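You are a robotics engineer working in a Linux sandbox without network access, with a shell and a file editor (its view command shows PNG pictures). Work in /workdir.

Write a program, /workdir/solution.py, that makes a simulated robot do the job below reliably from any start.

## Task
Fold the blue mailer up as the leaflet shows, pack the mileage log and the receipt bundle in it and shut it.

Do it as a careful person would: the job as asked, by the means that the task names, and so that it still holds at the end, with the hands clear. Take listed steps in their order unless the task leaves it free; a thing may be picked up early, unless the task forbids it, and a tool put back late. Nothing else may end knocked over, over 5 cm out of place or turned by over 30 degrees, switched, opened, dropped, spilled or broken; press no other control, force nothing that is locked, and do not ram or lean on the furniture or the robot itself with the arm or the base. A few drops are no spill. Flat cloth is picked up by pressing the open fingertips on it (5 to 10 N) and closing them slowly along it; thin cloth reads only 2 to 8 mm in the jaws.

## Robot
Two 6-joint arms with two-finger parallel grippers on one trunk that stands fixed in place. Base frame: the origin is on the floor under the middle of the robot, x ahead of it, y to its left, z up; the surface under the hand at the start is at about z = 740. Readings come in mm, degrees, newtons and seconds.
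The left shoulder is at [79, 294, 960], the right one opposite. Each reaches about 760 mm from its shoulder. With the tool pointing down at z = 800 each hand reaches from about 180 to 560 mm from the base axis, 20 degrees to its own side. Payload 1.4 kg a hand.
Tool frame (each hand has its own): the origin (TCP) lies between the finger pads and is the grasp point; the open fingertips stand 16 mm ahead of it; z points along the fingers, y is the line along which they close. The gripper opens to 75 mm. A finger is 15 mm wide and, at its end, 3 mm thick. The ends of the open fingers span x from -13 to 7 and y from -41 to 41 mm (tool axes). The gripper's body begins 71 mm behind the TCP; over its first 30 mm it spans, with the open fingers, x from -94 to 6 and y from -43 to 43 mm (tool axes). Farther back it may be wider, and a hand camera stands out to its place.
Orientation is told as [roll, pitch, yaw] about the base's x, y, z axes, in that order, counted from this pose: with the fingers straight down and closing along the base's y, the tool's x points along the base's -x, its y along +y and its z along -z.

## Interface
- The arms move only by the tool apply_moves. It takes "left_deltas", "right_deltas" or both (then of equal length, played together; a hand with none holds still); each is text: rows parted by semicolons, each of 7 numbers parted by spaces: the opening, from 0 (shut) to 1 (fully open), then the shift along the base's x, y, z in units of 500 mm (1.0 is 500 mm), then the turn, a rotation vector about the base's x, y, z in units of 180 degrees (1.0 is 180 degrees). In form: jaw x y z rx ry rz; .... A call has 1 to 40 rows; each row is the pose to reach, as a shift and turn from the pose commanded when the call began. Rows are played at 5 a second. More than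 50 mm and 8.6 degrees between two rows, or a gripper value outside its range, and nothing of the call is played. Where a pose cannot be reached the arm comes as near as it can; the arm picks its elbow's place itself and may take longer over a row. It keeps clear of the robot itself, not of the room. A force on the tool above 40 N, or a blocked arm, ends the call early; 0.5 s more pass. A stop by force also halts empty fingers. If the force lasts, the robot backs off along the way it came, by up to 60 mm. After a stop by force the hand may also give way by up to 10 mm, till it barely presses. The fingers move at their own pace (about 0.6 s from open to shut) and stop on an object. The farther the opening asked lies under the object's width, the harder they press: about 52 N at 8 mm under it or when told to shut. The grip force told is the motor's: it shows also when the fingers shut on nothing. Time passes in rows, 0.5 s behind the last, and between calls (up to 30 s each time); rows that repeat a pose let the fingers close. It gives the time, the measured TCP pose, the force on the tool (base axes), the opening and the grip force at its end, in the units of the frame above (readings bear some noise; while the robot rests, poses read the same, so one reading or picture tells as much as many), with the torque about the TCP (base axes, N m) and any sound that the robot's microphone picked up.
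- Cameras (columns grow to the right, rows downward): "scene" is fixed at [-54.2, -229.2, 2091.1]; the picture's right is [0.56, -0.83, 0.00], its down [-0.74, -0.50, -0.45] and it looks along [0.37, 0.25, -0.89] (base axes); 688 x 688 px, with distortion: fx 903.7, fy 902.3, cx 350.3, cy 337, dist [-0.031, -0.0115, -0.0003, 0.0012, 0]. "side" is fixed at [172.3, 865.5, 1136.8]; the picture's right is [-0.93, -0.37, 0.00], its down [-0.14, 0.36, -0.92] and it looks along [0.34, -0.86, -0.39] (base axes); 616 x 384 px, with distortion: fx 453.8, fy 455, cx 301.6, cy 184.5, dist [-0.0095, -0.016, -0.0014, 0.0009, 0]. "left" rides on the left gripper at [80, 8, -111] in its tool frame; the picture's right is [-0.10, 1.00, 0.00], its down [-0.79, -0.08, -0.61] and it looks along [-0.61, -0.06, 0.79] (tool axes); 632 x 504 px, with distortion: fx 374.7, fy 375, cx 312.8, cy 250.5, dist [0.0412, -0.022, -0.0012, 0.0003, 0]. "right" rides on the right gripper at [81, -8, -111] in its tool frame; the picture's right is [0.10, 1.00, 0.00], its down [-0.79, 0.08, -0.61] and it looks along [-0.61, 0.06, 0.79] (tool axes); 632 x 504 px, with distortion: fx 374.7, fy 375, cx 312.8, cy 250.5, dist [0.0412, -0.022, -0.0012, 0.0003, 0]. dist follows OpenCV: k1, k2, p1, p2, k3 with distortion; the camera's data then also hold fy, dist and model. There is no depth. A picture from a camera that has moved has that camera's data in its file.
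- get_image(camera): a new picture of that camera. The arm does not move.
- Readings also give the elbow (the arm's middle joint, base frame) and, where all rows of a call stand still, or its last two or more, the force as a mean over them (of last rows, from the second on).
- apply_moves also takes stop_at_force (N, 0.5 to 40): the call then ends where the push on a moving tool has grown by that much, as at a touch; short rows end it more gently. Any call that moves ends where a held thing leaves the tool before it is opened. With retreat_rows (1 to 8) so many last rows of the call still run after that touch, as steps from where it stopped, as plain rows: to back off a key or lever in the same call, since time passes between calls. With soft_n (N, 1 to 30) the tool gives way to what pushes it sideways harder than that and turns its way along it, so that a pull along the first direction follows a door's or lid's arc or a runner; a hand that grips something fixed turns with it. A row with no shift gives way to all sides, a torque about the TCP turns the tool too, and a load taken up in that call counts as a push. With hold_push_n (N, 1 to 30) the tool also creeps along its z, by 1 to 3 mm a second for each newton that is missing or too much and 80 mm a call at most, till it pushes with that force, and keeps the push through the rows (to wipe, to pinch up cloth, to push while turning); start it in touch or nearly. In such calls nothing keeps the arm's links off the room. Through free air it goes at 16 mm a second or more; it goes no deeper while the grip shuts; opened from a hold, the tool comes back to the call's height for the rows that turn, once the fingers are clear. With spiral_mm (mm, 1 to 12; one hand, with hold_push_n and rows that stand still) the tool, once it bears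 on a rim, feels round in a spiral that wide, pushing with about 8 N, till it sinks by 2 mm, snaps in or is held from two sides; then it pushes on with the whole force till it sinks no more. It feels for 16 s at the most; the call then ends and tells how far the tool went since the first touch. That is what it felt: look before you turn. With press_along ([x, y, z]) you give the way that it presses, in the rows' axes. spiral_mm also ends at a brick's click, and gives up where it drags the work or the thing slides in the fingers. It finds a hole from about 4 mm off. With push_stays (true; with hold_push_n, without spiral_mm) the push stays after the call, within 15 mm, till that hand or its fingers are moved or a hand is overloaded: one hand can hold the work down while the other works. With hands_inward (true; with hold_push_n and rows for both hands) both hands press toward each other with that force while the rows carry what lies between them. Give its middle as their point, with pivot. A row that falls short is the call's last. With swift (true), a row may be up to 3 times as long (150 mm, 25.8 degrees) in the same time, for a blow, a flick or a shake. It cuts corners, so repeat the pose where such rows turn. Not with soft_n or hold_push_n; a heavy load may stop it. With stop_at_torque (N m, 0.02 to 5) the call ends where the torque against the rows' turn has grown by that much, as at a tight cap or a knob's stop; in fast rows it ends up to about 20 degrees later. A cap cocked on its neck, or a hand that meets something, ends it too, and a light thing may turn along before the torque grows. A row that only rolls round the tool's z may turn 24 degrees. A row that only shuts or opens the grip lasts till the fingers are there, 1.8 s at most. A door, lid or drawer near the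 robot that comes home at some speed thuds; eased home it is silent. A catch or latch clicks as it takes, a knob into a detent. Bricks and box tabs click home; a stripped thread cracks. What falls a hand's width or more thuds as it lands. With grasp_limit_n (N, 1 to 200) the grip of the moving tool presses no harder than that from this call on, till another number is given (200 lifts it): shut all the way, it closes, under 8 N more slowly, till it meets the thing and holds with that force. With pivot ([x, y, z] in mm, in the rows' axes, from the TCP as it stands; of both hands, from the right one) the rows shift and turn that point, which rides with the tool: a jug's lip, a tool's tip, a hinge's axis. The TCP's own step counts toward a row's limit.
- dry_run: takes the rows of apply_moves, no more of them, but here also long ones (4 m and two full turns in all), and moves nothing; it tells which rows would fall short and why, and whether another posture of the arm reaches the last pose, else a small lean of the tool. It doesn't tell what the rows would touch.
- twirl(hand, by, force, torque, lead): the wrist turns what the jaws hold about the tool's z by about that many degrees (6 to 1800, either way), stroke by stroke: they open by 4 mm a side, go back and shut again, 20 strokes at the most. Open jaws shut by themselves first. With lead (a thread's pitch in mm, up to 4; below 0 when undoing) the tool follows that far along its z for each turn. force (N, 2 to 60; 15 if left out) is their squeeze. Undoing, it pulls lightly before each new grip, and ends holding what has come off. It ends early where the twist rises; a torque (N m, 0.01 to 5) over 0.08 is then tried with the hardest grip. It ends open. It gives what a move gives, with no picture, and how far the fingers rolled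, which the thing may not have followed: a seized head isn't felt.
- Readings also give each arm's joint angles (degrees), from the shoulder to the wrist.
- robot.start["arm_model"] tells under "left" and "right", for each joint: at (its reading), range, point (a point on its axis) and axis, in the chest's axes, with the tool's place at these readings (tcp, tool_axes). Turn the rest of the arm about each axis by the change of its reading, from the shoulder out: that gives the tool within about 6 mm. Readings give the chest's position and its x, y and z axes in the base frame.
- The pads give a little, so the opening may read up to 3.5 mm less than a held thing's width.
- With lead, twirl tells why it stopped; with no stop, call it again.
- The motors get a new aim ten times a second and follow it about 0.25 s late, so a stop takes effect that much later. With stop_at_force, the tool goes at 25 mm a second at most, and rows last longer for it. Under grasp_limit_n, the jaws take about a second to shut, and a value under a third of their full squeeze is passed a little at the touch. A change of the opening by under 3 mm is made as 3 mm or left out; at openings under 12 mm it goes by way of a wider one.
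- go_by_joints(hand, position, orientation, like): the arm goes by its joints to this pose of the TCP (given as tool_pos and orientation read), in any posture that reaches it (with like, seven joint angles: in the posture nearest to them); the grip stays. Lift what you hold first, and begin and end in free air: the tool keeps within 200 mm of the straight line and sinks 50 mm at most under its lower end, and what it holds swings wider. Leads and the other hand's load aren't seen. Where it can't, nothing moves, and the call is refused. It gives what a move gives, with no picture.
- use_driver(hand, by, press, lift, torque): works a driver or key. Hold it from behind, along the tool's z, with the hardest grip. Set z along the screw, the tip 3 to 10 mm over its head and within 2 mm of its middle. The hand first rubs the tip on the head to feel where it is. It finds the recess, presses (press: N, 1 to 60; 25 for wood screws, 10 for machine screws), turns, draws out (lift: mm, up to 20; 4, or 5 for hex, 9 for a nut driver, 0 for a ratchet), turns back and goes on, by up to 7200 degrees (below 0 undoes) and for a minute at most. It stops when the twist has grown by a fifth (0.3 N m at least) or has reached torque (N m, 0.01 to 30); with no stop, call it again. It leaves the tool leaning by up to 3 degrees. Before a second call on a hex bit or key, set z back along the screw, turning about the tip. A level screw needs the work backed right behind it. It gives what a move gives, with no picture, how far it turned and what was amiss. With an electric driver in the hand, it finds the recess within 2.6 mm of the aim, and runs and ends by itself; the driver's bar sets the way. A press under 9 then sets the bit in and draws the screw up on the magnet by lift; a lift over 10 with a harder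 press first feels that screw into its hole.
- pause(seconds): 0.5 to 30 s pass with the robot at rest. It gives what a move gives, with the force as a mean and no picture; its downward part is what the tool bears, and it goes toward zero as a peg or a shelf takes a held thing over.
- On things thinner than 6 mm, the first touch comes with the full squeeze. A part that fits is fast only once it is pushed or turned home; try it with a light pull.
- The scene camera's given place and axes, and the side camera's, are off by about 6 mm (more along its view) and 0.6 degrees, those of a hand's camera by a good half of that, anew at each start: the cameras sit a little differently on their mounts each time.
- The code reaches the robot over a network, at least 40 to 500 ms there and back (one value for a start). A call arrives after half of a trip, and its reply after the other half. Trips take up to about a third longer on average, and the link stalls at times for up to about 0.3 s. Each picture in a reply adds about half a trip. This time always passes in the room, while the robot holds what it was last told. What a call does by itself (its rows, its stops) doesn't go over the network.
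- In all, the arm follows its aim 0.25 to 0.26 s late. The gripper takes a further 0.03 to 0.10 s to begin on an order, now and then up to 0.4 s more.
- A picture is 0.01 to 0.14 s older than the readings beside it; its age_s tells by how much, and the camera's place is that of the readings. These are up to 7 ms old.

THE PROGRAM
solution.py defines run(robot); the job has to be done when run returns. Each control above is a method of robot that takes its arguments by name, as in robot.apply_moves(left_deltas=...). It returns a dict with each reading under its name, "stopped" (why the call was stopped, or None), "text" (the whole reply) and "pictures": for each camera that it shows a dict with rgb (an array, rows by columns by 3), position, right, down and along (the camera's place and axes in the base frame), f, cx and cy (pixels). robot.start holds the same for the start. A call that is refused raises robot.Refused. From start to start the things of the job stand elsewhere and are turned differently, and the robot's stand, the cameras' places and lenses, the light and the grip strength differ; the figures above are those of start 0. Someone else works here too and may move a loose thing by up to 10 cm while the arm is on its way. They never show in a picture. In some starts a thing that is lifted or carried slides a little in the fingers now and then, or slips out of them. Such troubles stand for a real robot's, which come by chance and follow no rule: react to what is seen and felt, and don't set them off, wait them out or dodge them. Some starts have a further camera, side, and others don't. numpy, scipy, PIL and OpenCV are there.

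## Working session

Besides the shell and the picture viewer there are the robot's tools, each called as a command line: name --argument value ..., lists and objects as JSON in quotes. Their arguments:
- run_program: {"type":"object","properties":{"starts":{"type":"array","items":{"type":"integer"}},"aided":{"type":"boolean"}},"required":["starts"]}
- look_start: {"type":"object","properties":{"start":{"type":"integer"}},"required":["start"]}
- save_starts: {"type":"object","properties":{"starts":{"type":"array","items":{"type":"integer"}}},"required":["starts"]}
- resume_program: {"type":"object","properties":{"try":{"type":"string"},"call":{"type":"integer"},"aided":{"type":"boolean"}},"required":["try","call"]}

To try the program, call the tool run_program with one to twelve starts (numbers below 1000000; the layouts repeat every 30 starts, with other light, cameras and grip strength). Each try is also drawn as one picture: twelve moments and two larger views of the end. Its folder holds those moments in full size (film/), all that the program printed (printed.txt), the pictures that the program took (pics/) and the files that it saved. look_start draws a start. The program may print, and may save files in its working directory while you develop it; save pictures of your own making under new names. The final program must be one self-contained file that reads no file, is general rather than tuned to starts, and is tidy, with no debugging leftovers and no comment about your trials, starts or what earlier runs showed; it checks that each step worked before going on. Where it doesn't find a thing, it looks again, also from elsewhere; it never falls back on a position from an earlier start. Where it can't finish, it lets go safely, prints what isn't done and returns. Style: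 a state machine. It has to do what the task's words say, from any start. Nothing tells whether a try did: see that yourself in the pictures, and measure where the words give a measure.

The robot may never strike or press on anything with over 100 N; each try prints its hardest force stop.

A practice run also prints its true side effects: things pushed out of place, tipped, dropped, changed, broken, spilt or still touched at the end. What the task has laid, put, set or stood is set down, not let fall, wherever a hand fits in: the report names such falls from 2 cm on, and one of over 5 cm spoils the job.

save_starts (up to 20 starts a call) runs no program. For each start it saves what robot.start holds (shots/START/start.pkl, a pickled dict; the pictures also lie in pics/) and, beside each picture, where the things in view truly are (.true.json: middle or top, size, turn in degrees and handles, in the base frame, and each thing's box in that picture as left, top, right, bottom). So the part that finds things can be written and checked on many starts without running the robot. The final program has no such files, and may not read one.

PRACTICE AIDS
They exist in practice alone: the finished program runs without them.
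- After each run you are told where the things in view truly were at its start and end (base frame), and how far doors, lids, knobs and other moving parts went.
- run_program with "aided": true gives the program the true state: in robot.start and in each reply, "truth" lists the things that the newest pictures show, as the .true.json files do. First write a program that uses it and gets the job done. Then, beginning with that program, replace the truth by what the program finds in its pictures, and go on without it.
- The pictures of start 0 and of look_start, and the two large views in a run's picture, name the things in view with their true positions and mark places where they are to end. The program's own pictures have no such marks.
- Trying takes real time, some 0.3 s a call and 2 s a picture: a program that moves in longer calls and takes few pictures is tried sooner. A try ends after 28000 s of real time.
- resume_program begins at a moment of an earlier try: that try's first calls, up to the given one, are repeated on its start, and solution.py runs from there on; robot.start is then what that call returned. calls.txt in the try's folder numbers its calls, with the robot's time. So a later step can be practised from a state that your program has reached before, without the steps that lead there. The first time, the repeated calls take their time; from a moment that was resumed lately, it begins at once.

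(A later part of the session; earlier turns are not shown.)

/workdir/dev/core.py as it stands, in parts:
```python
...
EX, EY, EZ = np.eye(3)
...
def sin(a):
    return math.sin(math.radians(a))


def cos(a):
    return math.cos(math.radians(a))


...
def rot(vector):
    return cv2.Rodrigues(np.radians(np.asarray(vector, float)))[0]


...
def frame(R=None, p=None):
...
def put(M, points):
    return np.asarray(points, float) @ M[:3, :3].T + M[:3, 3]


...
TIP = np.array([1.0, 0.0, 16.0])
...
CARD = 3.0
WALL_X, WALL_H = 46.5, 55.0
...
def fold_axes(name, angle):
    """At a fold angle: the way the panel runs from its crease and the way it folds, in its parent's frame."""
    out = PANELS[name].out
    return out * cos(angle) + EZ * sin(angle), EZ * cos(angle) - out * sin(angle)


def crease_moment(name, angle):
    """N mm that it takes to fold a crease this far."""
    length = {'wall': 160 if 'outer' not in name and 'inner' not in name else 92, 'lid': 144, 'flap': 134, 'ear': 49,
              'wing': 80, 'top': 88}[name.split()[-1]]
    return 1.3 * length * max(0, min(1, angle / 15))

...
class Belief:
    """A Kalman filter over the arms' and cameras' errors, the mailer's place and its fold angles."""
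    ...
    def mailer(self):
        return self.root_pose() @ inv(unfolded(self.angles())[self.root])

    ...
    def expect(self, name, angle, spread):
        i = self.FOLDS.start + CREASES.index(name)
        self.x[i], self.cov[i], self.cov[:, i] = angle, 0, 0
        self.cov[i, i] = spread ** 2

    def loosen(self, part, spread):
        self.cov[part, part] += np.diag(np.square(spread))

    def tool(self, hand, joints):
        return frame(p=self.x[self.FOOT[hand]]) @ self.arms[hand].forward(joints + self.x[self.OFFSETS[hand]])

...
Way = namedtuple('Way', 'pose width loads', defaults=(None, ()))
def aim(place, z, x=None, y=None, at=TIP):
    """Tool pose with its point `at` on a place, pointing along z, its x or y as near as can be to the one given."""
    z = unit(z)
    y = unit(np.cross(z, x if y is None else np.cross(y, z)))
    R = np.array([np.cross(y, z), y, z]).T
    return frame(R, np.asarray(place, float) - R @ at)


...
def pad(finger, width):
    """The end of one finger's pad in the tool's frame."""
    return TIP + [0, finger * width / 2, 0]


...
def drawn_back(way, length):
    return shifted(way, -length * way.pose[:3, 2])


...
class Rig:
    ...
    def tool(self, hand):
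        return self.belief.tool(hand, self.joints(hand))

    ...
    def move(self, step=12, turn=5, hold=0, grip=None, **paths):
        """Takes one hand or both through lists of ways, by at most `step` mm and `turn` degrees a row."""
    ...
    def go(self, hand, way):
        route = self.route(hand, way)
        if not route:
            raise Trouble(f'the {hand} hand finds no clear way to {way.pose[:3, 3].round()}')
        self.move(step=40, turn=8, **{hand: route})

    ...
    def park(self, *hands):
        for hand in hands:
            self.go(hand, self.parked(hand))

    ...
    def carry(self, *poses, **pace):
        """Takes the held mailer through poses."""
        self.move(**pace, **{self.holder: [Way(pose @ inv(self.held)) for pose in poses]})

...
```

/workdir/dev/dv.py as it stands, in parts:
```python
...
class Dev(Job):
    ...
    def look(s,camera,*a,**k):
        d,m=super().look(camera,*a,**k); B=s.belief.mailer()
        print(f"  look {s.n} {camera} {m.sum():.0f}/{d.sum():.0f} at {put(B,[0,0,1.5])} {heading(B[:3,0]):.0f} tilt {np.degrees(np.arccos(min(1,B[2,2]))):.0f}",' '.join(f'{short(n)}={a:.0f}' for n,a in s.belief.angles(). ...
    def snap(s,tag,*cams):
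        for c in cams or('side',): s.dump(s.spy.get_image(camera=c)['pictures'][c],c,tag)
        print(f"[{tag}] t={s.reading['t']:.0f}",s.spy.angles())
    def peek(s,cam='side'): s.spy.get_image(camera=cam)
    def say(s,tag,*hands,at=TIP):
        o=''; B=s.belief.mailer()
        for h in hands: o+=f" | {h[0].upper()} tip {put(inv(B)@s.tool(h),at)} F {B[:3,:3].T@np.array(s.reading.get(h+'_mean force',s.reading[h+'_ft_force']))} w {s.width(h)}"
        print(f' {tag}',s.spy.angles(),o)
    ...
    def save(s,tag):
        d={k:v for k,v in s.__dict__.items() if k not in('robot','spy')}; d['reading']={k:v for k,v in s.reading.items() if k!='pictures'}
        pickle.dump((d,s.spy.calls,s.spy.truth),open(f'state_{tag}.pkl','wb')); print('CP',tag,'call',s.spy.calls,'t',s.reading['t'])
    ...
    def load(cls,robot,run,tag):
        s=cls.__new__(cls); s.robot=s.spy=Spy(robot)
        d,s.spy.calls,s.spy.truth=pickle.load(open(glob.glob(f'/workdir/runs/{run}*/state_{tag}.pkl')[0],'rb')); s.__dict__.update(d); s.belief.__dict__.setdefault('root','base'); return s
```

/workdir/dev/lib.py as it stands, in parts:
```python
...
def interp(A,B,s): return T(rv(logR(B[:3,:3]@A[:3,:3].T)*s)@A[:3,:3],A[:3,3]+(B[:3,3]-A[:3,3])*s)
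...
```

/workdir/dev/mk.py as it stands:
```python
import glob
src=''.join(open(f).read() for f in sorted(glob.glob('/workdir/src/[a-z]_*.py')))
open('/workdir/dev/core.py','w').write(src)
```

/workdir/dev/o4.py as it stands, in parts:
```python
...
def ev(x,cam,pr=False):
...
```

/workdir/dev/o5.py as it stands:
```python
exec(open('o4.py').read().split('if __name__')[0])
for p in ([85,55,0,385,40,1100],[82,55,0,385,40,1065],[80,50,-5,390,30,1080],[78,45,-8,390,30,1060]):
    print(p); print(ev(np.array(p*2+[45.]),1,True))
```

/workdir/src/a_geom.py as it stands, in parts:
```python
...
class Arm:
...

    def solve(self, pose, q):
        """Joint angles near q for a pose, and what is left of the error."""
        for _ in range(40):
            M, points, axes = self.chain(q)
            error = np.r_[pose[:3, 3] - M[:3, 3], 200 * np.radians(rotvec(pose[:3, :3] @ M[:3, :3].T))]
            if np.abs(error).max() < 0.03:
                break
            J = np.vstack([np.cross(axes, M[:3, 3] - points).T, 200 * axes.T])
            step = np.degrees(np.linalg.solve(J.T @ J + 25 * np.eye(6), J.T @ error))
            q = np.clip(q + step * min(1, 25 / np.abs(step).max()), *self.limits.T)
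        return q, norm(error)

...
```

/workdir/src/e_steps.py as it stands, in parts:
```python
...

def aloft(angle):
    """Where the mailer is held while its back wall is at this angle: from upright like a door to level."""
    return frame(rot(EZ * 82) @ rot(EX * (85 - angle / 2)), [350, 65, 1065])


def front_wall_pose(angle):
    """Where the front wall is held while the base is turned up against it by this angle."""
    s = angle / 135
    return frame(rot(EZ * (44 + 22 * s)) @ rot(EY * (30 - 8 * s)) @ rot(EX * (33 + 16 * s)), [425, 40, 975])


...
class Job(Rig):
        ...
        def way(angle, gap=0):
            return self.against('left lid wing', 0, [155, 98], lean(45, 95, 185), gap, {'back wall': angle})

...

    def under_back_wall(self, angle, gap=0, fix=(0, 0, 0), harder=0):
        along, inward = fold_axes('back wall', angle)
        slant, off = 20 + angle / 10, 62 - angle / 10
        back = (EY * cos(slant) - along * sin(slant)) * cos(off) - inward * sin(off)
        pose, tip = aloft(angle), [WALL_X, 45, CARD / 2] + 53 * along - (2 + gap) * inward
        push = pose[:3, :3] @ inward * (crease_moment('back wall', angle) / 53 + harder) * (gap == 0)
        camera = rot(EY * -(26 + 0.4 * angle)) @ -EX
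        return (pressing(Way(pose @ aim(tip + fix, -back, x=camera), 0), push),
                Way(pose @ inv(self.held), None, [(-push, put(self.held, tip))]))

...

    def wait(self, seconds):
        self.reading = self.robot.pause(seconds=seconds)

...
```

```bash
cd /workdir; python3 - <<'E'
p='src/a_geom.py'; s=open(p).read()
s=s.replace('''    def solve(self, pose, q):
        """Joint angles near q for a pose, and what is left of the error."""
        for _ in range(40):''','''    def solve(self, pose, near):
        """Joint angles for a pose, and what is left of the error."""
        best = self.descend(pose, near)
        for swing in (-60, 60):
            if best[1] > 0.5:
                best = min(best, self.descend(pose, np.array([near[0], 10, 120, swing, 45, 0])), key=lambda found: found[1])
        return best

    def descend(self, pose, q):
        for _ in range(40):''')
open(p,'w').write(s)
E
cd dev; python3 mk.py; python3 o5.py
```

```text
[85, 55, 0, 385, 40, 1100]
   0 35 lim=-748 roll=12 [173. 118. 175. -37. 128.   5.] [ 26.  -4. 128. -34.  31. -35.]
   0 35 lim=-882 roll=12 [144. -88. 162.  88. 178. -55.] [ 26.  -4. 128. -34.  31. -35.]
   45 55 lim=-810 roll=12 [ -8.  60. 175. -88.   2. 118.] [ 26.  -4. 128. -34.  31. -35.]
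   90 53 lim=-483 roll=12 [  7.  23. 130. -88.  19. 118.] [ 26.  -4. 128. -34.  31. -35.]
   125 34 lim=-473 roll=12 [  9.  21. 127. -84.  16. 118.] [ 26.  -4. 128. -34.  31. -35.]
   155 18 lim=-449 roll=12 [ 11.  20. 130. -83.  17. 118.] [ 26.  -4. 128. -34.  31. -35.]
2761016.160010532
[82, 55, 0, 385, 40, 1065]
   0 35 lim=-692 roll=12 [173. 118. 167. -23. 133.   8.] [ 27.  -2. 135. -42.  35. -35.]
   0 35 lim=-691 roll=12 [148. -88. 162.  88. 178. -89.] [ 27.  -2. 135. -42.  35. -35.]
   45 55 lim=-770 roll=12 [ -7.  62. 175. -88.   2. 118.] [ 27.  -2. 135. -42.  35. -35.]
   90 53 lim=-445 roll=12 [  7.  34. 128. -88.  13. 118.] [ 27.  -2. 135. -42.  35. -35.]
   125 34 lim=-453 roll=12 [  9.  31. 126. -88.  12. 118.] [ 27.  -2. 135. -42.  35. -35.]
   155 18 lim=-439 roll=12 [ 11.  30. 128. -88.  13. 118.] [ 27.  -2. 135. -42.  35. -35.]
2243525.3905348456
[80, 50, -5, 390, 30, 1080]
   0 35 lim=-793 [-21.  76. 175. -88.   2. 118.] [ 26.  -2. 139. -55.  36. -33.]
   0 35 lim=-882 [  2.  65. 175. -88.   9. 118.] [ 26.  -2. 139. -55.  36. -33.]
   45 55 lim=-417 [  5.  32. 135. -88.  18. 118.] [ 26.  -2. 139. -55.  36. -33.]
   90 53 lim=-449 [  8.  26. 124. -88.  14. 118.] [ 26.  -2. 139. -55.  36. -33.]
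   125 34 lim=-331 [ 11.  21. 123. -69.  10. 118.] [ 26.  -2. 139. -55.  36. -33.]
   155 18 lim=-314 [ 12.  21. 125. -69.  12. 118.] [ 26.  -2. 139. -55.  36. -33.]
2081305.1613539958
[78, 45, -8, 390, 30, 1060]
   0 35 lim=-789 limR=13 [-19.  74. 175. -88.   2. 118.] [ 27.   3. 145. -71.  40. -35.]
   0 35 lim=-864 limR=13 [-11.  73. 175. -88.   2. 118.] [ 27.   3. 145. -71.  40. -35.]
   45 55 lim=-388 limR=13 [  5.  38. 132. -88.  14. 118.] [ 27.   3. 145. -71.  40. -35.]
   90 53 lim=-393 limR=13 [  8.  28. 122. -87.  10. 118.] [ 27.   3. 145. -71.  40. -35.]
   125 34 lim=-182 limR=13 [ 11.  21. 122. -56.   7. 118.] [ 27.   3. 145. -71.  40. -35.]
   155 18 lim=-178 limR=13 [ 12.  20. 124. -57.   9. 118.] [ 27.   3. 145. -71.  40. -35.]
1819306.1929810687
```

```bash
cd /workdir/dev; sed -i 's/\[45.\]),1,True/[45.]),-1,True/' o5.py; python3 o5.py
```

```text
[85, 55, 0, 385, 40, 1100]
   0 35 lim=-248 roll=12 [  1. -14. 175. -88.  42.   4.] [ 26.  -4. 128. -34.  31. -35.]
   0 35 lim=-55 roll=12 [ 12. -14. 164. -88.  51.  -5.] [ 26.  -4. 128. -34.  31. -35.]
   45 55 lim=-1 roll=12 [  7.  -9. 151. -85.  34.  -3.] [ 26.  -4. 128. -34.  31. -35.]
   90 53 lim=11 roll=12 [  9.  -5. 139. -73.  21.  -6.] [ 26.  -4. 128. -34.  31. -35.]
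   125 34 lim=11 roll=12 [ 11.  -4. 135. -64.  17. -11.] [ 26.  -4. 128. -34.  31. -35.]
   155 18 lbe6=11 low8=9 lim=13 roll=12 [ 13.  -6. 136. -62.  19. -14.] [ 26.  -4. 128. -34.  31. -35.]
73806.89517365364
[82, 55, 0, 385, 40, 1065]
   0 35 lim=-497 roll=12 [ -2.   5. 175. -88.  37.   9.] [ 27.  -2. 135. -42.  35. -35.]
   0 35 lim=-319 roll=12 [  9.  -0. 169. -88.  46.  -1.] [ 27.  -2. 135. -42.  35. -35.]
   45 55 lim=-173 roll=12 [  6.   3. 154. -88.  30.   2.] [ 27.  -2. 135. -42.  35. -35.]
   90 53 lim=-32 roll=12 [  8.   5. 140. -88.  18.   0.] [ 27.  -2. 135. -42.  35. -35.]
   125 34 lim=2 roll=12 [ 10.   4. 137. -82.  14.  -5.] [ 27.  -2. 135. -42.  35. -35.]
   155 18 lbe6=11 low8=9 lim=6 roll=12 [ 12.   3. 139. -78.  16.  -9.] [ 27.  -2. 135. -42.  35. -35.]
409052.3100142114
[80, 50, -5, 390, 30, 1080]
   0 35 lim=-489 [ -1.   0. 175. -88.  33.   6.] [ 26.  -2. 139. -55.  36. -33.]
   0 35 lim=-235 [  9.  -1. 162. -88.  42.  -5.] [ 26.  -2. 139. -55.  36. -33.]
   45 55 lim=-60 [  8.   0. 147. -88.  26.  -5.] [ 26.  -2. 139. -55.  36. -33.]
   90 53 lim=9 [ 10.   0. 135. -71.  15. -14.] [ 26.  -2. 139. -55.  36. -33.]
   125 34 lim=6 [ 12.  -1. 130. -53.  12. -27.] [ 26.  -2. 139. -55.  36. -33.]
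   155 18 lbe6=11 low8=9 lim=7 [ 14.  -2. 132. -52.  13. -29.] [ 26.  -2. 139. -55.  36. -33.]
320518.4416197005
[78, 45, -8, 390, 30, 1060]
   0 35 lim=-690 limR=13 [ -3.  13. 175. -88.  29.  10.] [ 27.   3. 145. -71.  40. -35.]
   0 35 lim=-448 limR=13 [  8.   7. 166. -88.  36.  -4.] [ 27.   3. 145. -71.  40. -35.]
   45 55 lim=-192 limR=13 [  7.   7. 148. -88.  22.  -5.] [ 27.   3. 145. -71.  40. -35.]
   90 53 lim=5 limR=13 [ 10.   3. 136. -74.  11. -21.] [ 27.   3. 145. -71.  40. -35.]
   125 34 lim=3 limR=13 [ 12.  -1. 130. -43.   9. -42.] [ 27.   3. 145. -71.  40. -35.]
   155 18 lbe6=11 low8=9 lim=4 limR=13 [ 14.  -1. 132. -44.  10. -43.] [ 27.   3. 145. -71.  40. -35.]
751867.5839251174
```

```bash
cd /workdir/dev; cat > o5.py <<'E'
exec(open('o4.py').read().split('if __name__')[0])
for p in ([86,62,-5,395,25,1155],[85,60,0,400,25,1160],[85,60,-10,400,25,1140]):
    print(p); print(ev(np.array(p*2+[47.]),-1,True))
E
python3 o5.py
```

```text
[86, 62, -5, 395, 25, 1155]
   0 37 roll=8 [  9. -42. 154. -44.  49.  -9.] [ 21.  -3. 121. -40.  26. -17.]
   0 37 roll=8 [ 18. -31. 146. -44.  58. -13.] [ 21.  -3. 121. -40.  26. -17.]
   45 56 roll=8 [ 12. -21. 133. -39.  38. -13.] [ 21.  -3. 121. -40.  26. -17.]
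   90 53 roll=8 [ 12. -11. 119. -26.  25. -20.] [ 21.  -3. 121. -40.  26. -17.]
   125 34 roll=8 [ 14.  -8. 113. -17.  21. -27.] [ 21.  -3. 121. -40.  26. -17.]
   155 18 lbe6=11 low8=9 roll=8 [ 16.  -9. 115. -17.  23. -27.] [ 21.  -3. 121. -40.  26. -17.]
261.6125134420438
[85, 60, 0, 400, 25, 1160]
   0 37 lim=12 roll=9 [  8. -34. 159. -63.  49.  -2.] [ 22.  -5. 114. -19.  27. -30.]
   0 37 roll=9 [ 17. -26. 150. -59.  57.  -7.] [ 22.  -5. 114. -19.  27. -30.]
   45 56 roll=9 [ 11. -16. 137. -57.  38.  -5.] [ 22.  -5. 114. -19.  27. -30.]
   90 53 roll=9 [ 11.  -7. 123. -49.  24.  -8.] [ 22.  -5. 114. -19.  27. -30.]
   125 34 lim=13 roll=9 [ 13.  -5. 118. -41.  19. -12.] [ 22.  -5. 114. -19.  27. -30.]
   155 18 lbe6=11 low8=9 roll=9 [ 15.  -7. 120. -40.  21. -14.] [ 22.  -5. 114. -19.  27. -30.]
184.3869416615333
[85, 60, -10, 400, 25, 1140]
   0 37 roll=9 [  7. -39. 153. -44.  44. -14.] [ 21.   1. 128. -61.  28. -10.]
   0 37 roll=9 [ 17. -29. 145. -44.  54. -18.] [ 21.   1. 128. -61.  28. -10.]
   45 56 roll=9 [ 12. -19. 131. -34.  36. -21.] [ 21.   1. 128. -61.  28. -10.]
   90 53 roll=9 [ 13. -10. 114. -13.  24. -33.] [ 21.   1. 128. -61.  28. -10.]
   125 34 roll=9 [ 15.  -6. 107.  -0.  21. -42.] [ 21.   1. 128. -61.  28. -10.]
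   155 18 lbe6=11 low8=9 roll=9 [ 17.  -7. 110.  -2.  22. -41.] [ 21.   1. 128. -61.  28. -10.]
180.97251344204378
```

```bash
cd /workdir; python3 - <<'E'
import re
p='src/e_steps.py'; s=open(p).read()
a=s.index("def aloft(angle)"); b=s.index("def front_wall_pose")
s=s[:a].rstrip('\n')+"\nALOFT = frame(rot(EZ * 86) @ rot(EY * -5) @ rot(EX * 62), [395, 25, 1155])\n\n\n"+s[b:]
a=s.index("    def under_back_wall"); b=s.index("    def wait(")
s=s[:a]+'''    def round_back_crease(self, place, angle, gap=0):
        """One fingertip folds the back wall while the other comes to lie under the base, till the jaws squeeze both."""
        along, inward = fold_axes('back wall', angle)
        lever, slope = np.interp(angle, [90, 130], [45, 36]), np.interp(angle, [0, 110], [47, 12])
        upper = [WALL_X, 20, CARD / 2] + lever * along - (CARD / 2 + gap) * inward
        width = (upper[2] + np.interp(angle, [0, 90, 120], [25, 4, 0])) / cos(slope) + gap
        push = place[:3, :3] @ inward * crease_moment('back wall', angle) / lever * np.interp(angle + 9 * gap, [90, 120], [1, 0])
        pose = place @ aim(upper, [-cos(slope), 0, sin(slope)], x=-EY, at=pad(1, width))
        return (Way(pose, width, [(push, pad(1, width))]),
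                self.goal['right']._replace(loads=[(-push, put(self.held, upper))]))

    def turn_back_wall(self, place, angles, gap=0):
        left, right = zip(*[self.round_back_crease(place, angle, gap) for angle in angles])
        self.move(left=left, right=right, step=12, turn=6, hold=1)

'''+s[b:]
open(p,'w').write(s)
E
cat > dev/exp.py <<'E'
from dv import *
def run(robot):
    g=Dev.load(robot,'057_start27','leave_slot'); b=g.belief; h='left'
    def st(t): g.peek('scene'); g.say(t,'left',at=pad(1,g.width('left')))
    g.park('left'); g.carry(ALOFT,step=15,turn=4); b.loosen(Belief.PLACE,[3,3,3,2,2,2]); g.look('scene')
    g.go('left',drawn_back(g.round_back_crease(b.mailer(),0,14)[0],45)); g.look('left'); place=b.mailer(); g.save('aloft')
    g.turn_back_wall(place,(0,),14)
    for angles in ((0,15,30,45),(60,75,90),(105,120),(130,140),(148,),(155,)):
        g.turn_back_wall(place,angles); b.expect('back wall',angles[-1],3); st(angles[-1])
    g.snap('155','left','scene')
    g.wait(5); st('held')
    g.turn_back_wall(place,(140,125,110,95),3); g.turn_back_wall(place,(85,),10); st('rel')
    g.move(left=[drawn_back(g.goal['left'],70)]); b.expect('back wall',88,5); st('off'); g.snap('off','left'); g.save('back')
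E
cd dev; python3 mk.py; python3 fake.py 27 2>&1 | tail -20 | cut -c1-220
```

```text
45 t=103  L [64.4 20.   8.9] q[ 14 -21 133 -41  39 -14]: bw=-0f  R [-27.8   1.    2.7] q[ 21  -1 118 -34  19 -15]: b=-3f fw=-3f lfe=-4f gap 52
90 t=105  L [39.6 20.  21.2] q[ 14 -12 119 -27  23 -20]: b=3f bw=0f  R [-27.8   1.    2.7] q[ 21  -1 117 -36  23 -16]: b=-3f fw=-3f lfe=-4f gap 42
120 t=107  L [24.9 20.  17.7] q[ 15  -9 113 -18  21 -27]: b=0f bw=1f  R [-27.8   1.    2.7] q[ 19  -2 117 -36  25 -16]: b=-3f fw=-3f lfe=-4f gap 48
140 t=108  L [17.1 20.  12.9] q[ 16  -9 114 -18  23 -27]: b=0f bw=-0f  R [-27.8   1.    2.7] q[ 19  -2 117 -36  25 -16]: b=-3f fw=-3f lfe=-4f gap 43
148 t=109  L [14.4 20.  10.9] q[ 17 -10 114 -19  23 -27]: b=-0f bw=-0f  R [-27.8   1.    2.7] q[ 19  -2 117 -36  25 -16]: b=-3f fw=-3f lfe=-4f gap 41
155 t=110  L [12.6 20.   9. ] q[ 17 -10 115 -19  23 -27]: b=0f bw=-0f  R [-27.8   1.    2.7] q[ 19  -2 117 -36  25 -16]: b=-3f fw=-3f lfe=-4f gap 39
155 t=110  L [12.6 20.   9. ] q[ 17 -10 115 -19  23 -27]: b=0f bw=-0f  R [-27.8   1.    2.7] q[ 19  -2 117 -36  25 -16]: b=-3f fw=-3f lfe=-4f gap 39
held t=0  L [12.6 20.   9. ] q[ 17 -10 115 -19  23 -27]: b=0f bw=-0f  R [-27.8   1.    2.7] q[ 19  -2 117 -36  25 -16]: b=-3f fw=-3f lfe=-4f gap 39
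rel t=3  L [51.  20.  15.4] q[ 11 -14 122 -31  25 -18]:   R [-27.8   1.    2.7] q[ 19  -2 117 -36  25 -16]: b=-3f fw=-3f lfe=-4f gap 66
off t=5  L [116.8  20.   -8.5] q[ -3 -17 129 -48  12  -5]:   R [-27.8   1.    2.7] q[ 19  -2 117 -36  25 -16]: b=-3f fw=-3f lfe=-4f gap 132
off t=5  L [116.8  20.   -8.5] q[ -3 -17 129 -48  12  -5]:   R [-27.8   1.    2.7] q[ 19  -2 117 -36  25 -16]: b=-3f fw=-3f lfe=-4f gap 132
cpu 0.4
```

resume_program --try "057_start27" --call 37 --aided true

```text
start 27: the program ran to its end; ended at 122 s after 28 calls; force stops 0; side effects: records box is still touched; picture: runs/064_start27/film.png
truly, at the start (base frame, mm): blue mailer middle [377.0, 93.0, 741.0], turned -98.0 degrees; mileage log middle [536.0, -284.0, 752.0], turned -127.0 degrees; blue mailer inside top [381.0, 93.0, 743.0], turned -98.0 degrees; receipt bundle middle [461.0, -219.0, 752.0], turned -136.0 degrees; blue mailer front wall middle [304.0, 103.0, 741.0], turned to 0.0 degrees (shut 90.0, open 0.0); blue mailer right front ear middle [292.0, 4.0, 741.0], turned to -0.0 degrees (shut 90.0, open 0.0); blue mailer right outer wall middle [362.0, -17.0, 741.0], turned to -0.0 degrees (shut 90.0, open 0.0); blue mailer left front ear middle [319.0, 202.0, 741.0], turned to -0.0 degrees (shut 90.0, open 0.0); blue mailer back wall middle [451.0, 83.0, 741.0], turned to -0.0 degrees (shut 90.0, open 0.0); blue mailer left outer wall middle [392.0, 203.0, 741.0], turned to -0.0 degrees (shut 90.0, open 0.0); blue mailer right wall top middle [358.0, -47.0, 741.0], turned to -0.0 degrees (shut 90.0, open 0.0); blue mailer right back ear middle [436.0, -15.0, 741.0], turned to 0.0 degrees (shut 90.0, open 0.0); blue mailer left wall top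 middle [396.0, 234.0, 741.0], turned to -0.0 degrees (shut 90.0, open 0.0); blue mailer right inner wall middle [354.0, -77.0, 741.0], turned to -0.0 degrees (shut 90.0, open 0.0); blue mailer left back ear middle [462.0, 183.0, 741.0], turned to 0.0 degrees (shut 90.0, open 0.0); blue mailer left inner wall middle [400.0, 264.0, 741.0], turned to -0.0 degrees (shut 90.0, open 0.0)
truly, at the end (base frame, mm): blue mailer middle [411.0, 12.0, 1155.0], turned 2.0 degrees; mileage log middle [536.0, -284.0, 752.0], turned -127.0 degrees; blue mailer inside top [413.0, 16.0, 1156.0], turned 2.0 degrees; receipt bundle middle [461.0, -219.0, 752.0], turned -136.0 degrees; blue mailer front wall middle [404.0, -61.0, 1150.0], turned to -0.7 degrees (shut 90.0, open 0.0); blue mailer back wall middle [436.0, 73.0, 1170.0], turned to 49.0 degrees (shut 90.0, open 0.0); blue mailer left front ear middle [357.0, -62.0, 1238.0], turned to 0.0 degrees (shut 90.0, open 0.0); blue mailer lid middle [489.0, 114.0, 1199.0], turned to -0.1 degrees (shut 90.0, open 0.0); blue mailer left outer wall middle [359.0, 10.0, 1253.0], turned to -0.0 degrees (shut 90.0, open 0.0); blue mailer right front ear middle [451.0, -58.0, 1062.0], turned to 0.0 degrees (shut 90.0, open 0.0); blue mailer left back ear middle [388.0, 71.0, 1257.0], turned to 0.0 degrees (shut 90.0, open 0.0); blue mailer right outer wall middle [464.0, 14.0, 1057.0], turned to -0.1 degrees (shut 90.0, open 0.0); blue mailer left lid wing middle [446.0, 112.0, 1280.0], turned to 0.0 degrees (shut 90.0, open 0.0); blue mailer left wall top middle [345.0, 9.0, 1281.0], turned to -0.0 degrees (shut 90.0, open 0.0); blue mailer right back ear middle [482.0, 74.0, 1081.0], turned to 0.0 degrees (shut 90.0, open 0.0); blue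 mailer right lid wing middle [532.0, 115.0, 1118.0], turned to 0.0 degrees (shut 90.0, open 0.0)
truly, parts that move: blue mailer front wall turns from 90 (shut) to 0 (open) degrees: 0 at the start, -0.8 to 0 on the way, -0.7 at the end; blue mailer right front ear turns from 90 (shut) to 0 (open) degrees: -0 at the start, -0 to -0 on the way, 0 at the end; blue mailer right outer wall turns from 90 (shut) to 0 (open) degrees: -0 at the start, -0.1 to -0 on the way, -0.1 at the end; blue mailer left front ear turns from 90 (shut) to 0 (open) degrees: -0 at the start, -0 to -0 on the way, 0 at the end; blue mailer back wall turns from 90 (shut) to 0 (open) degrees: -0 at the start, -0.3 to 88.7 on the way, 49 at the end; blue mailer left outer wall turns from 90 (shut) to 0 (open) degrees: -0 at the start, -0 to -0 on the way, -0 at the end; blue mailer right wall top turns from 90 (shut) to 0 (open) degrees: -0 at the start, -0 to -0 on the way, -0 at the end; blue mailer right back ear turns from 90 (shut) to 0 (open) degrees: 0 at the start, 0 to 0 on the way, 0 at the end
```

```bash
cd /workdir; W=230 ./lg; grep CP runs/064*/log.txt; python3 dev/sheet.py -n 3 -w 450
```

```text
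/workdir/runs/064_start27
  look 16 scene 272/276 at [ 397.4   17.9 1149.5] 87 tilt 63  | TRUE box [403.0, 17.0, 1151.0] 93 tilt 63 
  look 17 left 61/66 at [ 399.8   18.6 1150.7] 86 tilt 63  | TRUE box [403.0, 17.0, 1152.0] 93 tilt 63 
 45 box [412.0, 13.0, 1155.0] 92 tilt 62 bw=26  | L tip [81.8 13.1 23.5] F [ 3.9 -1.2 -5.5] w 55.1
 90 box [412.0, 12.0, 1156.0] 92 tilt 62 bw=74  | L tip [53.7 15.  40.9] F [ 4.1 -0.9 -0.6] w 53.2
 120 box [414.0, 10.0, 1155.0] 92 tilt 63 bw=84  | L tip [47.1 15.9 36.3] F [ 4.5 -1.  -0.7] w 36.7
 140 box [418.0, 7.0, 1155.0] 91 tilt 63 bw=86  | L tip [45.1 16.3 27.2] F [ 6.2 -1.9 -1.9] w 27.0
 148 box [420.0, 6.0, 1155.0] 91 tilt 63 bw=88  | L tip [43.8 16.7 23. ] F [ 6.6 -1.4  0.9] w 22.7
 155 box [421.0, 5.0, 1156.0] 91 tilt 63 bw=89  | L tip [42.9 17.  20.1] F [ 8.8 -0.6 -1. ] w 19.4
[155] t=111 box [421.0, 5.0, 1156.0] 91 tilt 63 bw=89
 held box [420.0, 5.0, 1155.0] 91 tilt 63 bw=89  | L tip [42.9 16.8 20. ] F [ 8.1 -0.2  1.1] w 19.4
 rel box [417.0, 9.0, 1156.0] 91 tilt 62 bw=56  | L tip [65.2 16.7 28.9] F [ 0.5 -0.6  0.2] w 64.0
 off box [411.0, 12.0, 1155.0] 92 tilt 62 bw=49  | L tip [128.9  16.8  11.3] F [-0.5 -1.5 -3.2] w 64.0
[off] t=122 box [411.0, 12.0, 1155.0] 92 tilt 62 bw=49
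CP aloft call 42 t 99.0
CP back call 65 t 121.8
/workdir/runs/064_start27
```

View /workdir/pics/v.png

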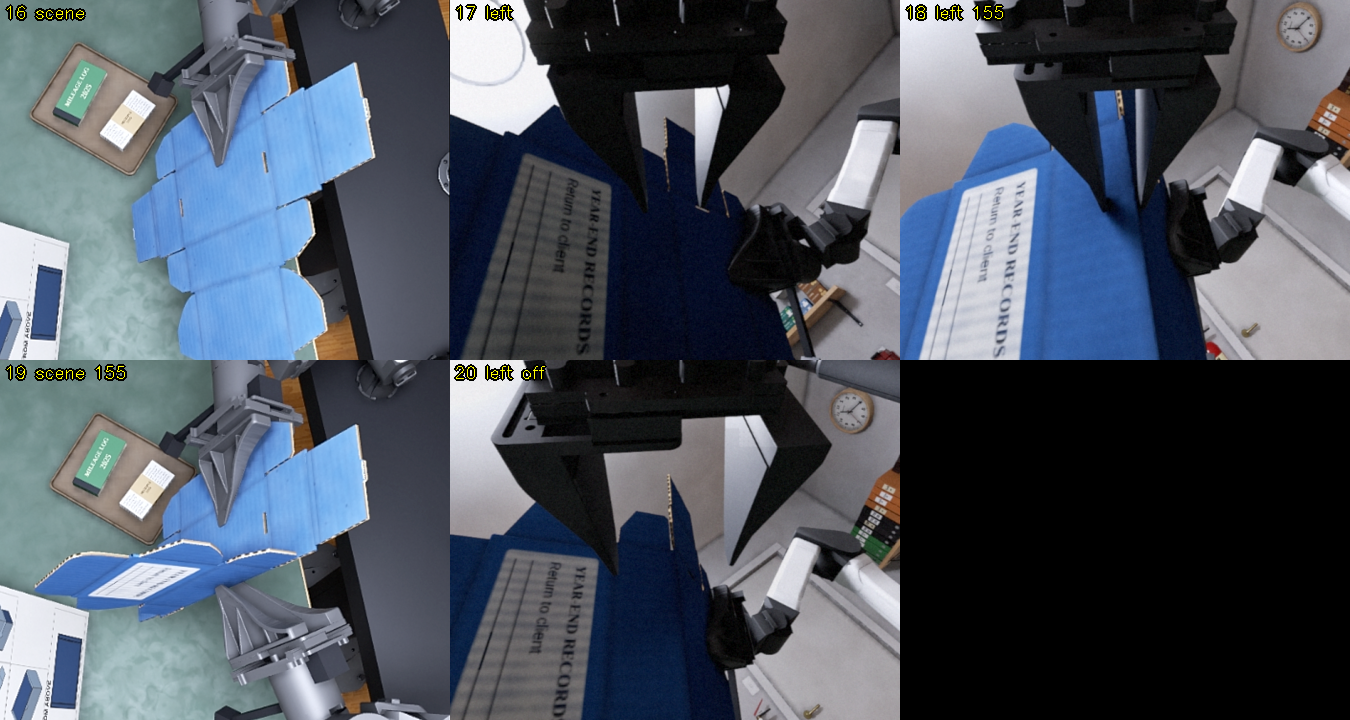

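```bash
cd /workdir; python3 - <<'E'
p='src/e_steps.py'; s=open(p).read()
a=s.index("    def round_back_crease"); b=s.index("    def wait(")
s=s[:a]+'''    def round_back_crease(self, place, angle, gap=0):
        """One fingertip folds the back wall while the other comes to lie under the base, till the jaws squeeze both."""
        along, inward = fold_axes('back wall', angle)
        slope = np.interp(angle, [0, 110], [47, 12])
        upper = [WALL_X, 20, CARD / 2] + 44 * along - (CARD / 2 + gap) * inward
        width = (upper[2] + np.interp(angle, [0, 90, 125, 138], [25, 14, 10, 0])) / cos(slope)
        push = place[:3, :3] @ inward * np.interp(angle, [0, 15, 130, 145], [0, 6, 6, 3]) * (gap == 0)
        pose = place @ aim(upper, [-cos(slope), 0, sin(slope)], x=-EY, at=pad(1, width))
        return (Way(pose, width, [(push, pad(1, width))]),
                self.goal['right']._replace(loads=[(-push, put(self.held, upper))]))

    def turn_back_wall(self, place, angles, gap=0):
        """Returns the place to aim at next, which makes up for how far the arms gave way."""
        left, right = zip(*[self.round_back_crease(place, angle, gap) for angle in angles])
        self.move(left=left, right=right, step=12, turn=6, hold=1)
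        lag = put(self.belief.mailer() @ inv(place) @ left[-1].pose, TIP) - put(self.tool('left'), TIP)
        return frame(p=0.7 * lag) @ place

'''+s[b:]
open(p,'w').write(s)
E
cat > dev/exp.py <<'E'
from dv import *
def run(robot):
    g=Dev.load(robot,'064','aloft'); b=g.belief; h='left'
    def st(t): g.peek('scene'); g.say(t,'left',at=pad(1,g.width('left')))
    place=start=b.mailer()
    g.turn_back_wall(place,(0,),14)
    for angles in ((0,15,30),(45,60),(75,90),(105,115),(125,),(130,),(138,),(148,),(155,)):
        place=g.turn_back_wall(place,angles); b.expect('back wall',angles[-1],3); st(angles[-1]); print('    ',put(inv(start),place[:3,3]))
    g.snap('155','left','scene')
    g.wait(5); st('held')
    g.turn_back_wall(place,(140,125),1); g.turn_back_wall(start,(110,95,85),8); st('rel')
    g.move(left=[drawn_back(g.goal['left'],70)]); b.expect('back wall',88,5); st('off'); g.snap('off','left'); g.save('back')
E
cd dev; python3 mk.py; python3 fake.py 27 2>&1 | tail -3 | cut -c1-220
```

```text
off t=6  L [114.7  15.5 -11.5] q[ -1 -17 130 -49  14  -4]:   R [-21.8   2.9  -1.8] q[ 19  -2 117 -36  24 -16]: b=-5f fw=-7b lfe=-6f gap 125
off t=6  L [114.7  15.5 -11.5] q[ -1 -17 130 -49  14  -4]:   R [-21.8   2.9  -1.8] q[ 19  -2 117 -36  24 -16]: b=-5f fw=-7b lfe=-6f gap 125
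cpu 0.3
```

resume_program --try "064_start27" --call 42 --aided true

```text
start 27: the program ran to its end; ended at 130 s after 31 calls; force stops 0; side effects: records box is still touched; picture: runs/065_start27/film.png
truly, at the start (base frame, mm): blue mailer middle [377.0, 93.0, 741.0], turned -98.0 degrees; mileage log middle [536.0, -284.0, 752.0], turned -127.0 degrees; blue mailer inside top [381.0, 93.0, 743.0], turned -98.0 degrees; receipt bundle middle [461.0, -219.0, 752.0], turned -136.0 degrees; blue mailer front wall middle [304.0, 103.0, 741.0], turned to 0.0 degrees (shut 90.0, open 0.0); blue mailer right front ear middle [292.0, 4.0, 741.0], turned to -0.0 degrees (shut 90.0, open 0.0); blue mailer right outer wall middle [362.0, -17.0, 741.0], turned to -0.0 degrees (shut 90.0, open 0.0); blue mailer left front ear middle [319.0, 202.0, 741.0], turned to -0.0 degrees (shut 90.0, open 0.0); blue mailer back wall middle [451.0, 83.0, 741.0], turned to -0.0 degrees (shut 90.0, open 0.0); blue mailer left outer wall middle [392.0, 203.0, 741.0], turned to -0.0 degrees (shut 90.0, open 0.0); blue mailer right wall top middle [358.0, -47.0, 741.0], turned to -0.0 degrees (shut 90.0, open 0.0); blue mailer right back ear middle [436.0, -15.0, 741.0], turned to 0.0 degrees (shut 90.0, open 0.0); blue mailer left wall top middle [396.0, 234.0, 741.0], turned to -0.0 degrees (shut 90.0, open 0.0); blue mailer right inner wall middle [354.0, -77.0, 741.0], turned to -0.0 degrees (shut 90.0, open 0.0); blue mailer left back ear middle [462.0, 183.0, 741.0], turned to 0.0 degrees (shut 90.0, open 0.0); blue mailer left inner wall middle [400.0, 264.0, 741.0], turned to -0.0 degrees (shut 90.0, open 0.0)
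truly, at the end (base frame, mm): blue mailer middle [407.0, 14.0, 1155.0], turned 3.0 degrees; mileage log middle [536.0, -284.0, 752.0], turned -127.0 degrees; blue mailer inside top [408.0, 18.0, 1156.0], turned 3.0 degrees; receipt bundle middle [461.0, -219.0, 752.0], turned -136.0 degrees; blue mailer front wall middle [401.0, -59.0, 1150.0], turned to -0.4 degrees (shut 90.0, open 0.0); blue mailer back wall middle [435.0, 59.0, 1172.0], turned to 86.8 degrees (shut 90.0, open 0.0); blue mailer left front ear middle [354.0, -60.0, 1238.0], turned to 0.0 degrees (shut 90.0, open 0.0); blue mailer left outer wall middle [355.0, 11.0, 1253.0], turned to -0.0 degrees (shut 90.0, open 0.0); blue mailer right front ear middle [448.0, -55.0, 1062.0], turned to 0.0 degrees (shut 90.0, open 0.0); blue mailer left back ear middle [387.0, 63.0, 1258.0], turned to -19.0 degrees (shut 90.0, open 0.0); blue mailer right outer wall middle [459.0, 17.0, 1057.0], turned to -0.1 degrees (shut 90.0, open 0.0); blue mailer lid middle [499.0, 56.0, 1206.0], turned to -0.1 degrees (shut 90.0, open 0.0); blue mailer left wall top middle [340.0, 11.0, 1280.0], turned to -0.0 degrees (shut 90.0, open 0.0); blue mailer right back ear middle [480.0, 69.0, 1084.0], turned to -18.9 degrees (shut 90.0, open 0.0); blue mailer right wall top middle [474.0, 18.0, 1030.0], turned to -0.0 degrees (shut 90.0, open 0.0); blue mailer left lid wing middle [455.0, 53.0, 1286.0], turned to 0.0 degrees (shut 90.0, open 0.0)
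truly, parts that move: blue mailer front wall turns from 90 (shut) to 0 (open) degrees: 0 at the start, -0.9 to 0 on the way, -0.4 at the end; blue mailer right front ear turns from 90 (shut) to 0 (open) degrees: -0 at the start, -0 to -0 on the way, 0 at the end; blue mailer right outer wall turns from 90 (shut) to 0 (open) degrees: -0 at the start, -0.1 to -0 on the way, -0.1 at the end; blue mailer left front ear turns from 90 (shut) to 0 (open) degrees: -0 at the start, -0 to -0 on the way, 0 at the end; blue mailer back wall turns from 90 (shut) to 0 (open) degrees: -0 at the start, -0.3 to 147.8 on the way, 86.8 at the end; blue mailer left outer wall turns from 90 (shut) to 0 (open) degrees: -0 at the start, -0 to -0 on the way, -0 at the end; blue mailer right wall top turns from 90 (shut) to 0 (open) degrees: -0 at the start, -0 to -0 on the way, -0 at the end; blue mailer right back ear turns from 90 (shut) to 0 (open) degrees: 0 at the start, -34.7 to 0 on the way, -18.9 at the end
```

```bash
cd /workdir; W=230 ./lg; grep CP runs/065*/log.txt
```

```text
/workdir/runs/065_start27
 30 box [401.0, 17.0, 1151.0] 93 tilt 63 bw=35  | L tip [82.  12.3 32.1] F [ 2.6 -1.2 -5.7] w 54.3
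     [ 1.6  5.  -6.9]
 60 box [399.0, 19.0, 1154.0] 94 tilt 62 bw=57  | L tip [67.9 13.5 41.5] F [ 3.2 -0.8 -3.1] w 64.3
     [ 2.3  8.9 -8.4]
 90 box [395.0, 20.0, 1154.0] 95 tilt 62 bw=89  | L tip [44.2 15.5 45. ] F [ 3.5 -0.5 -0.3] w 61.8
     [ 4.  11.4 -8.2]
 115 box [395.0, 21.0, 1156.0] 96 tilt 62 bw=119  | L tip [24.  17.4 36.4] F [ 3.3 -0.2  1.3] w 54.8
     [ 7.  12.5 -4.1]
 125 box [396.0, 21.0, 1158.0] 96 tilt 62 bw=130  | L tip [20.1 18.1 30.3] F [ 2.9 -1.2  2. ] w 50.0
     [ 8.  13.1  1.8]
 130 box [400.0, 20.0, 1160.0] 95 tilt 62 bw=134  | L tip [18.5 19.3 26.9] F [ 3.4 -1.3  2.3] w 43.2
     [ 8.  12.9  8.4]
 138 box [403.0, 19.0, 1162.0] 95 tilt 61 bw=134 lbe=-1 rbe=-1  | L tip [19.1 18.9 27.6] F [ 2.9 -0.8  1.1] w 32.9
     [ 4.8 13.  11.5]
   >> 114.1 ['stopped in row 2 (left hand): the held thing left the tool; the commanded pose is now the measured one']
 148 box [409.0, 15.0, 1162.0] 94 tilt 62 bw=140 lbe=-14 rbe=-14  | L tip [17.2 19.6 24.7] F [ 1.9 -0.5  0.4] w 27.0
     [-0.2 12.8 12.5]
   >> 117.4 ['stopped in row 2 (left hand): the held thing left the tool; the commanded pose is now the measured one']
 155 box [412.0, 12.0, 1161.0] 93 tilt 62 bw=148 lbe=-35 rbe=-35  | L tip [14.5 20.8 19.8] F [ 5.6 -1.9  2.5] w 21.3
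     [-5.1 12.  13.2]
[155] t=118 box [412.0, 12.0, 1161.0] 93 tilt 62 bw=148 lbe=-35 rbe=-35
 held box [412.0, 11.0, 1161.0] 93 tilt 62 bw=148 lbe=-35 rbe=-35  | L tip [14.2 20.8 20. ] F [ 5.3 -1.6  1.7] w 21.3
 rel box [407.0, 14.0, 1155.0] 93 tilt 62 bw=87 lbe=-19 rbe=-19  | L tip [58. 17. 40.] F [-0.8  0.   2.9] w 62.4
 off box [407.0, 14.0, 1155.0] 93 tilt 62 bw=87 lbe=-19 rbe=-19  | L tip [124.6  18.2  17.1] F [-0.8  1.4  0.6] w 62.4
[off] t=130 box [407.0, 14.0, 1155.0] 93 tilt 62 bw=87 lbe=-19 rbe=-19
CP back call 73 t 130.0
```

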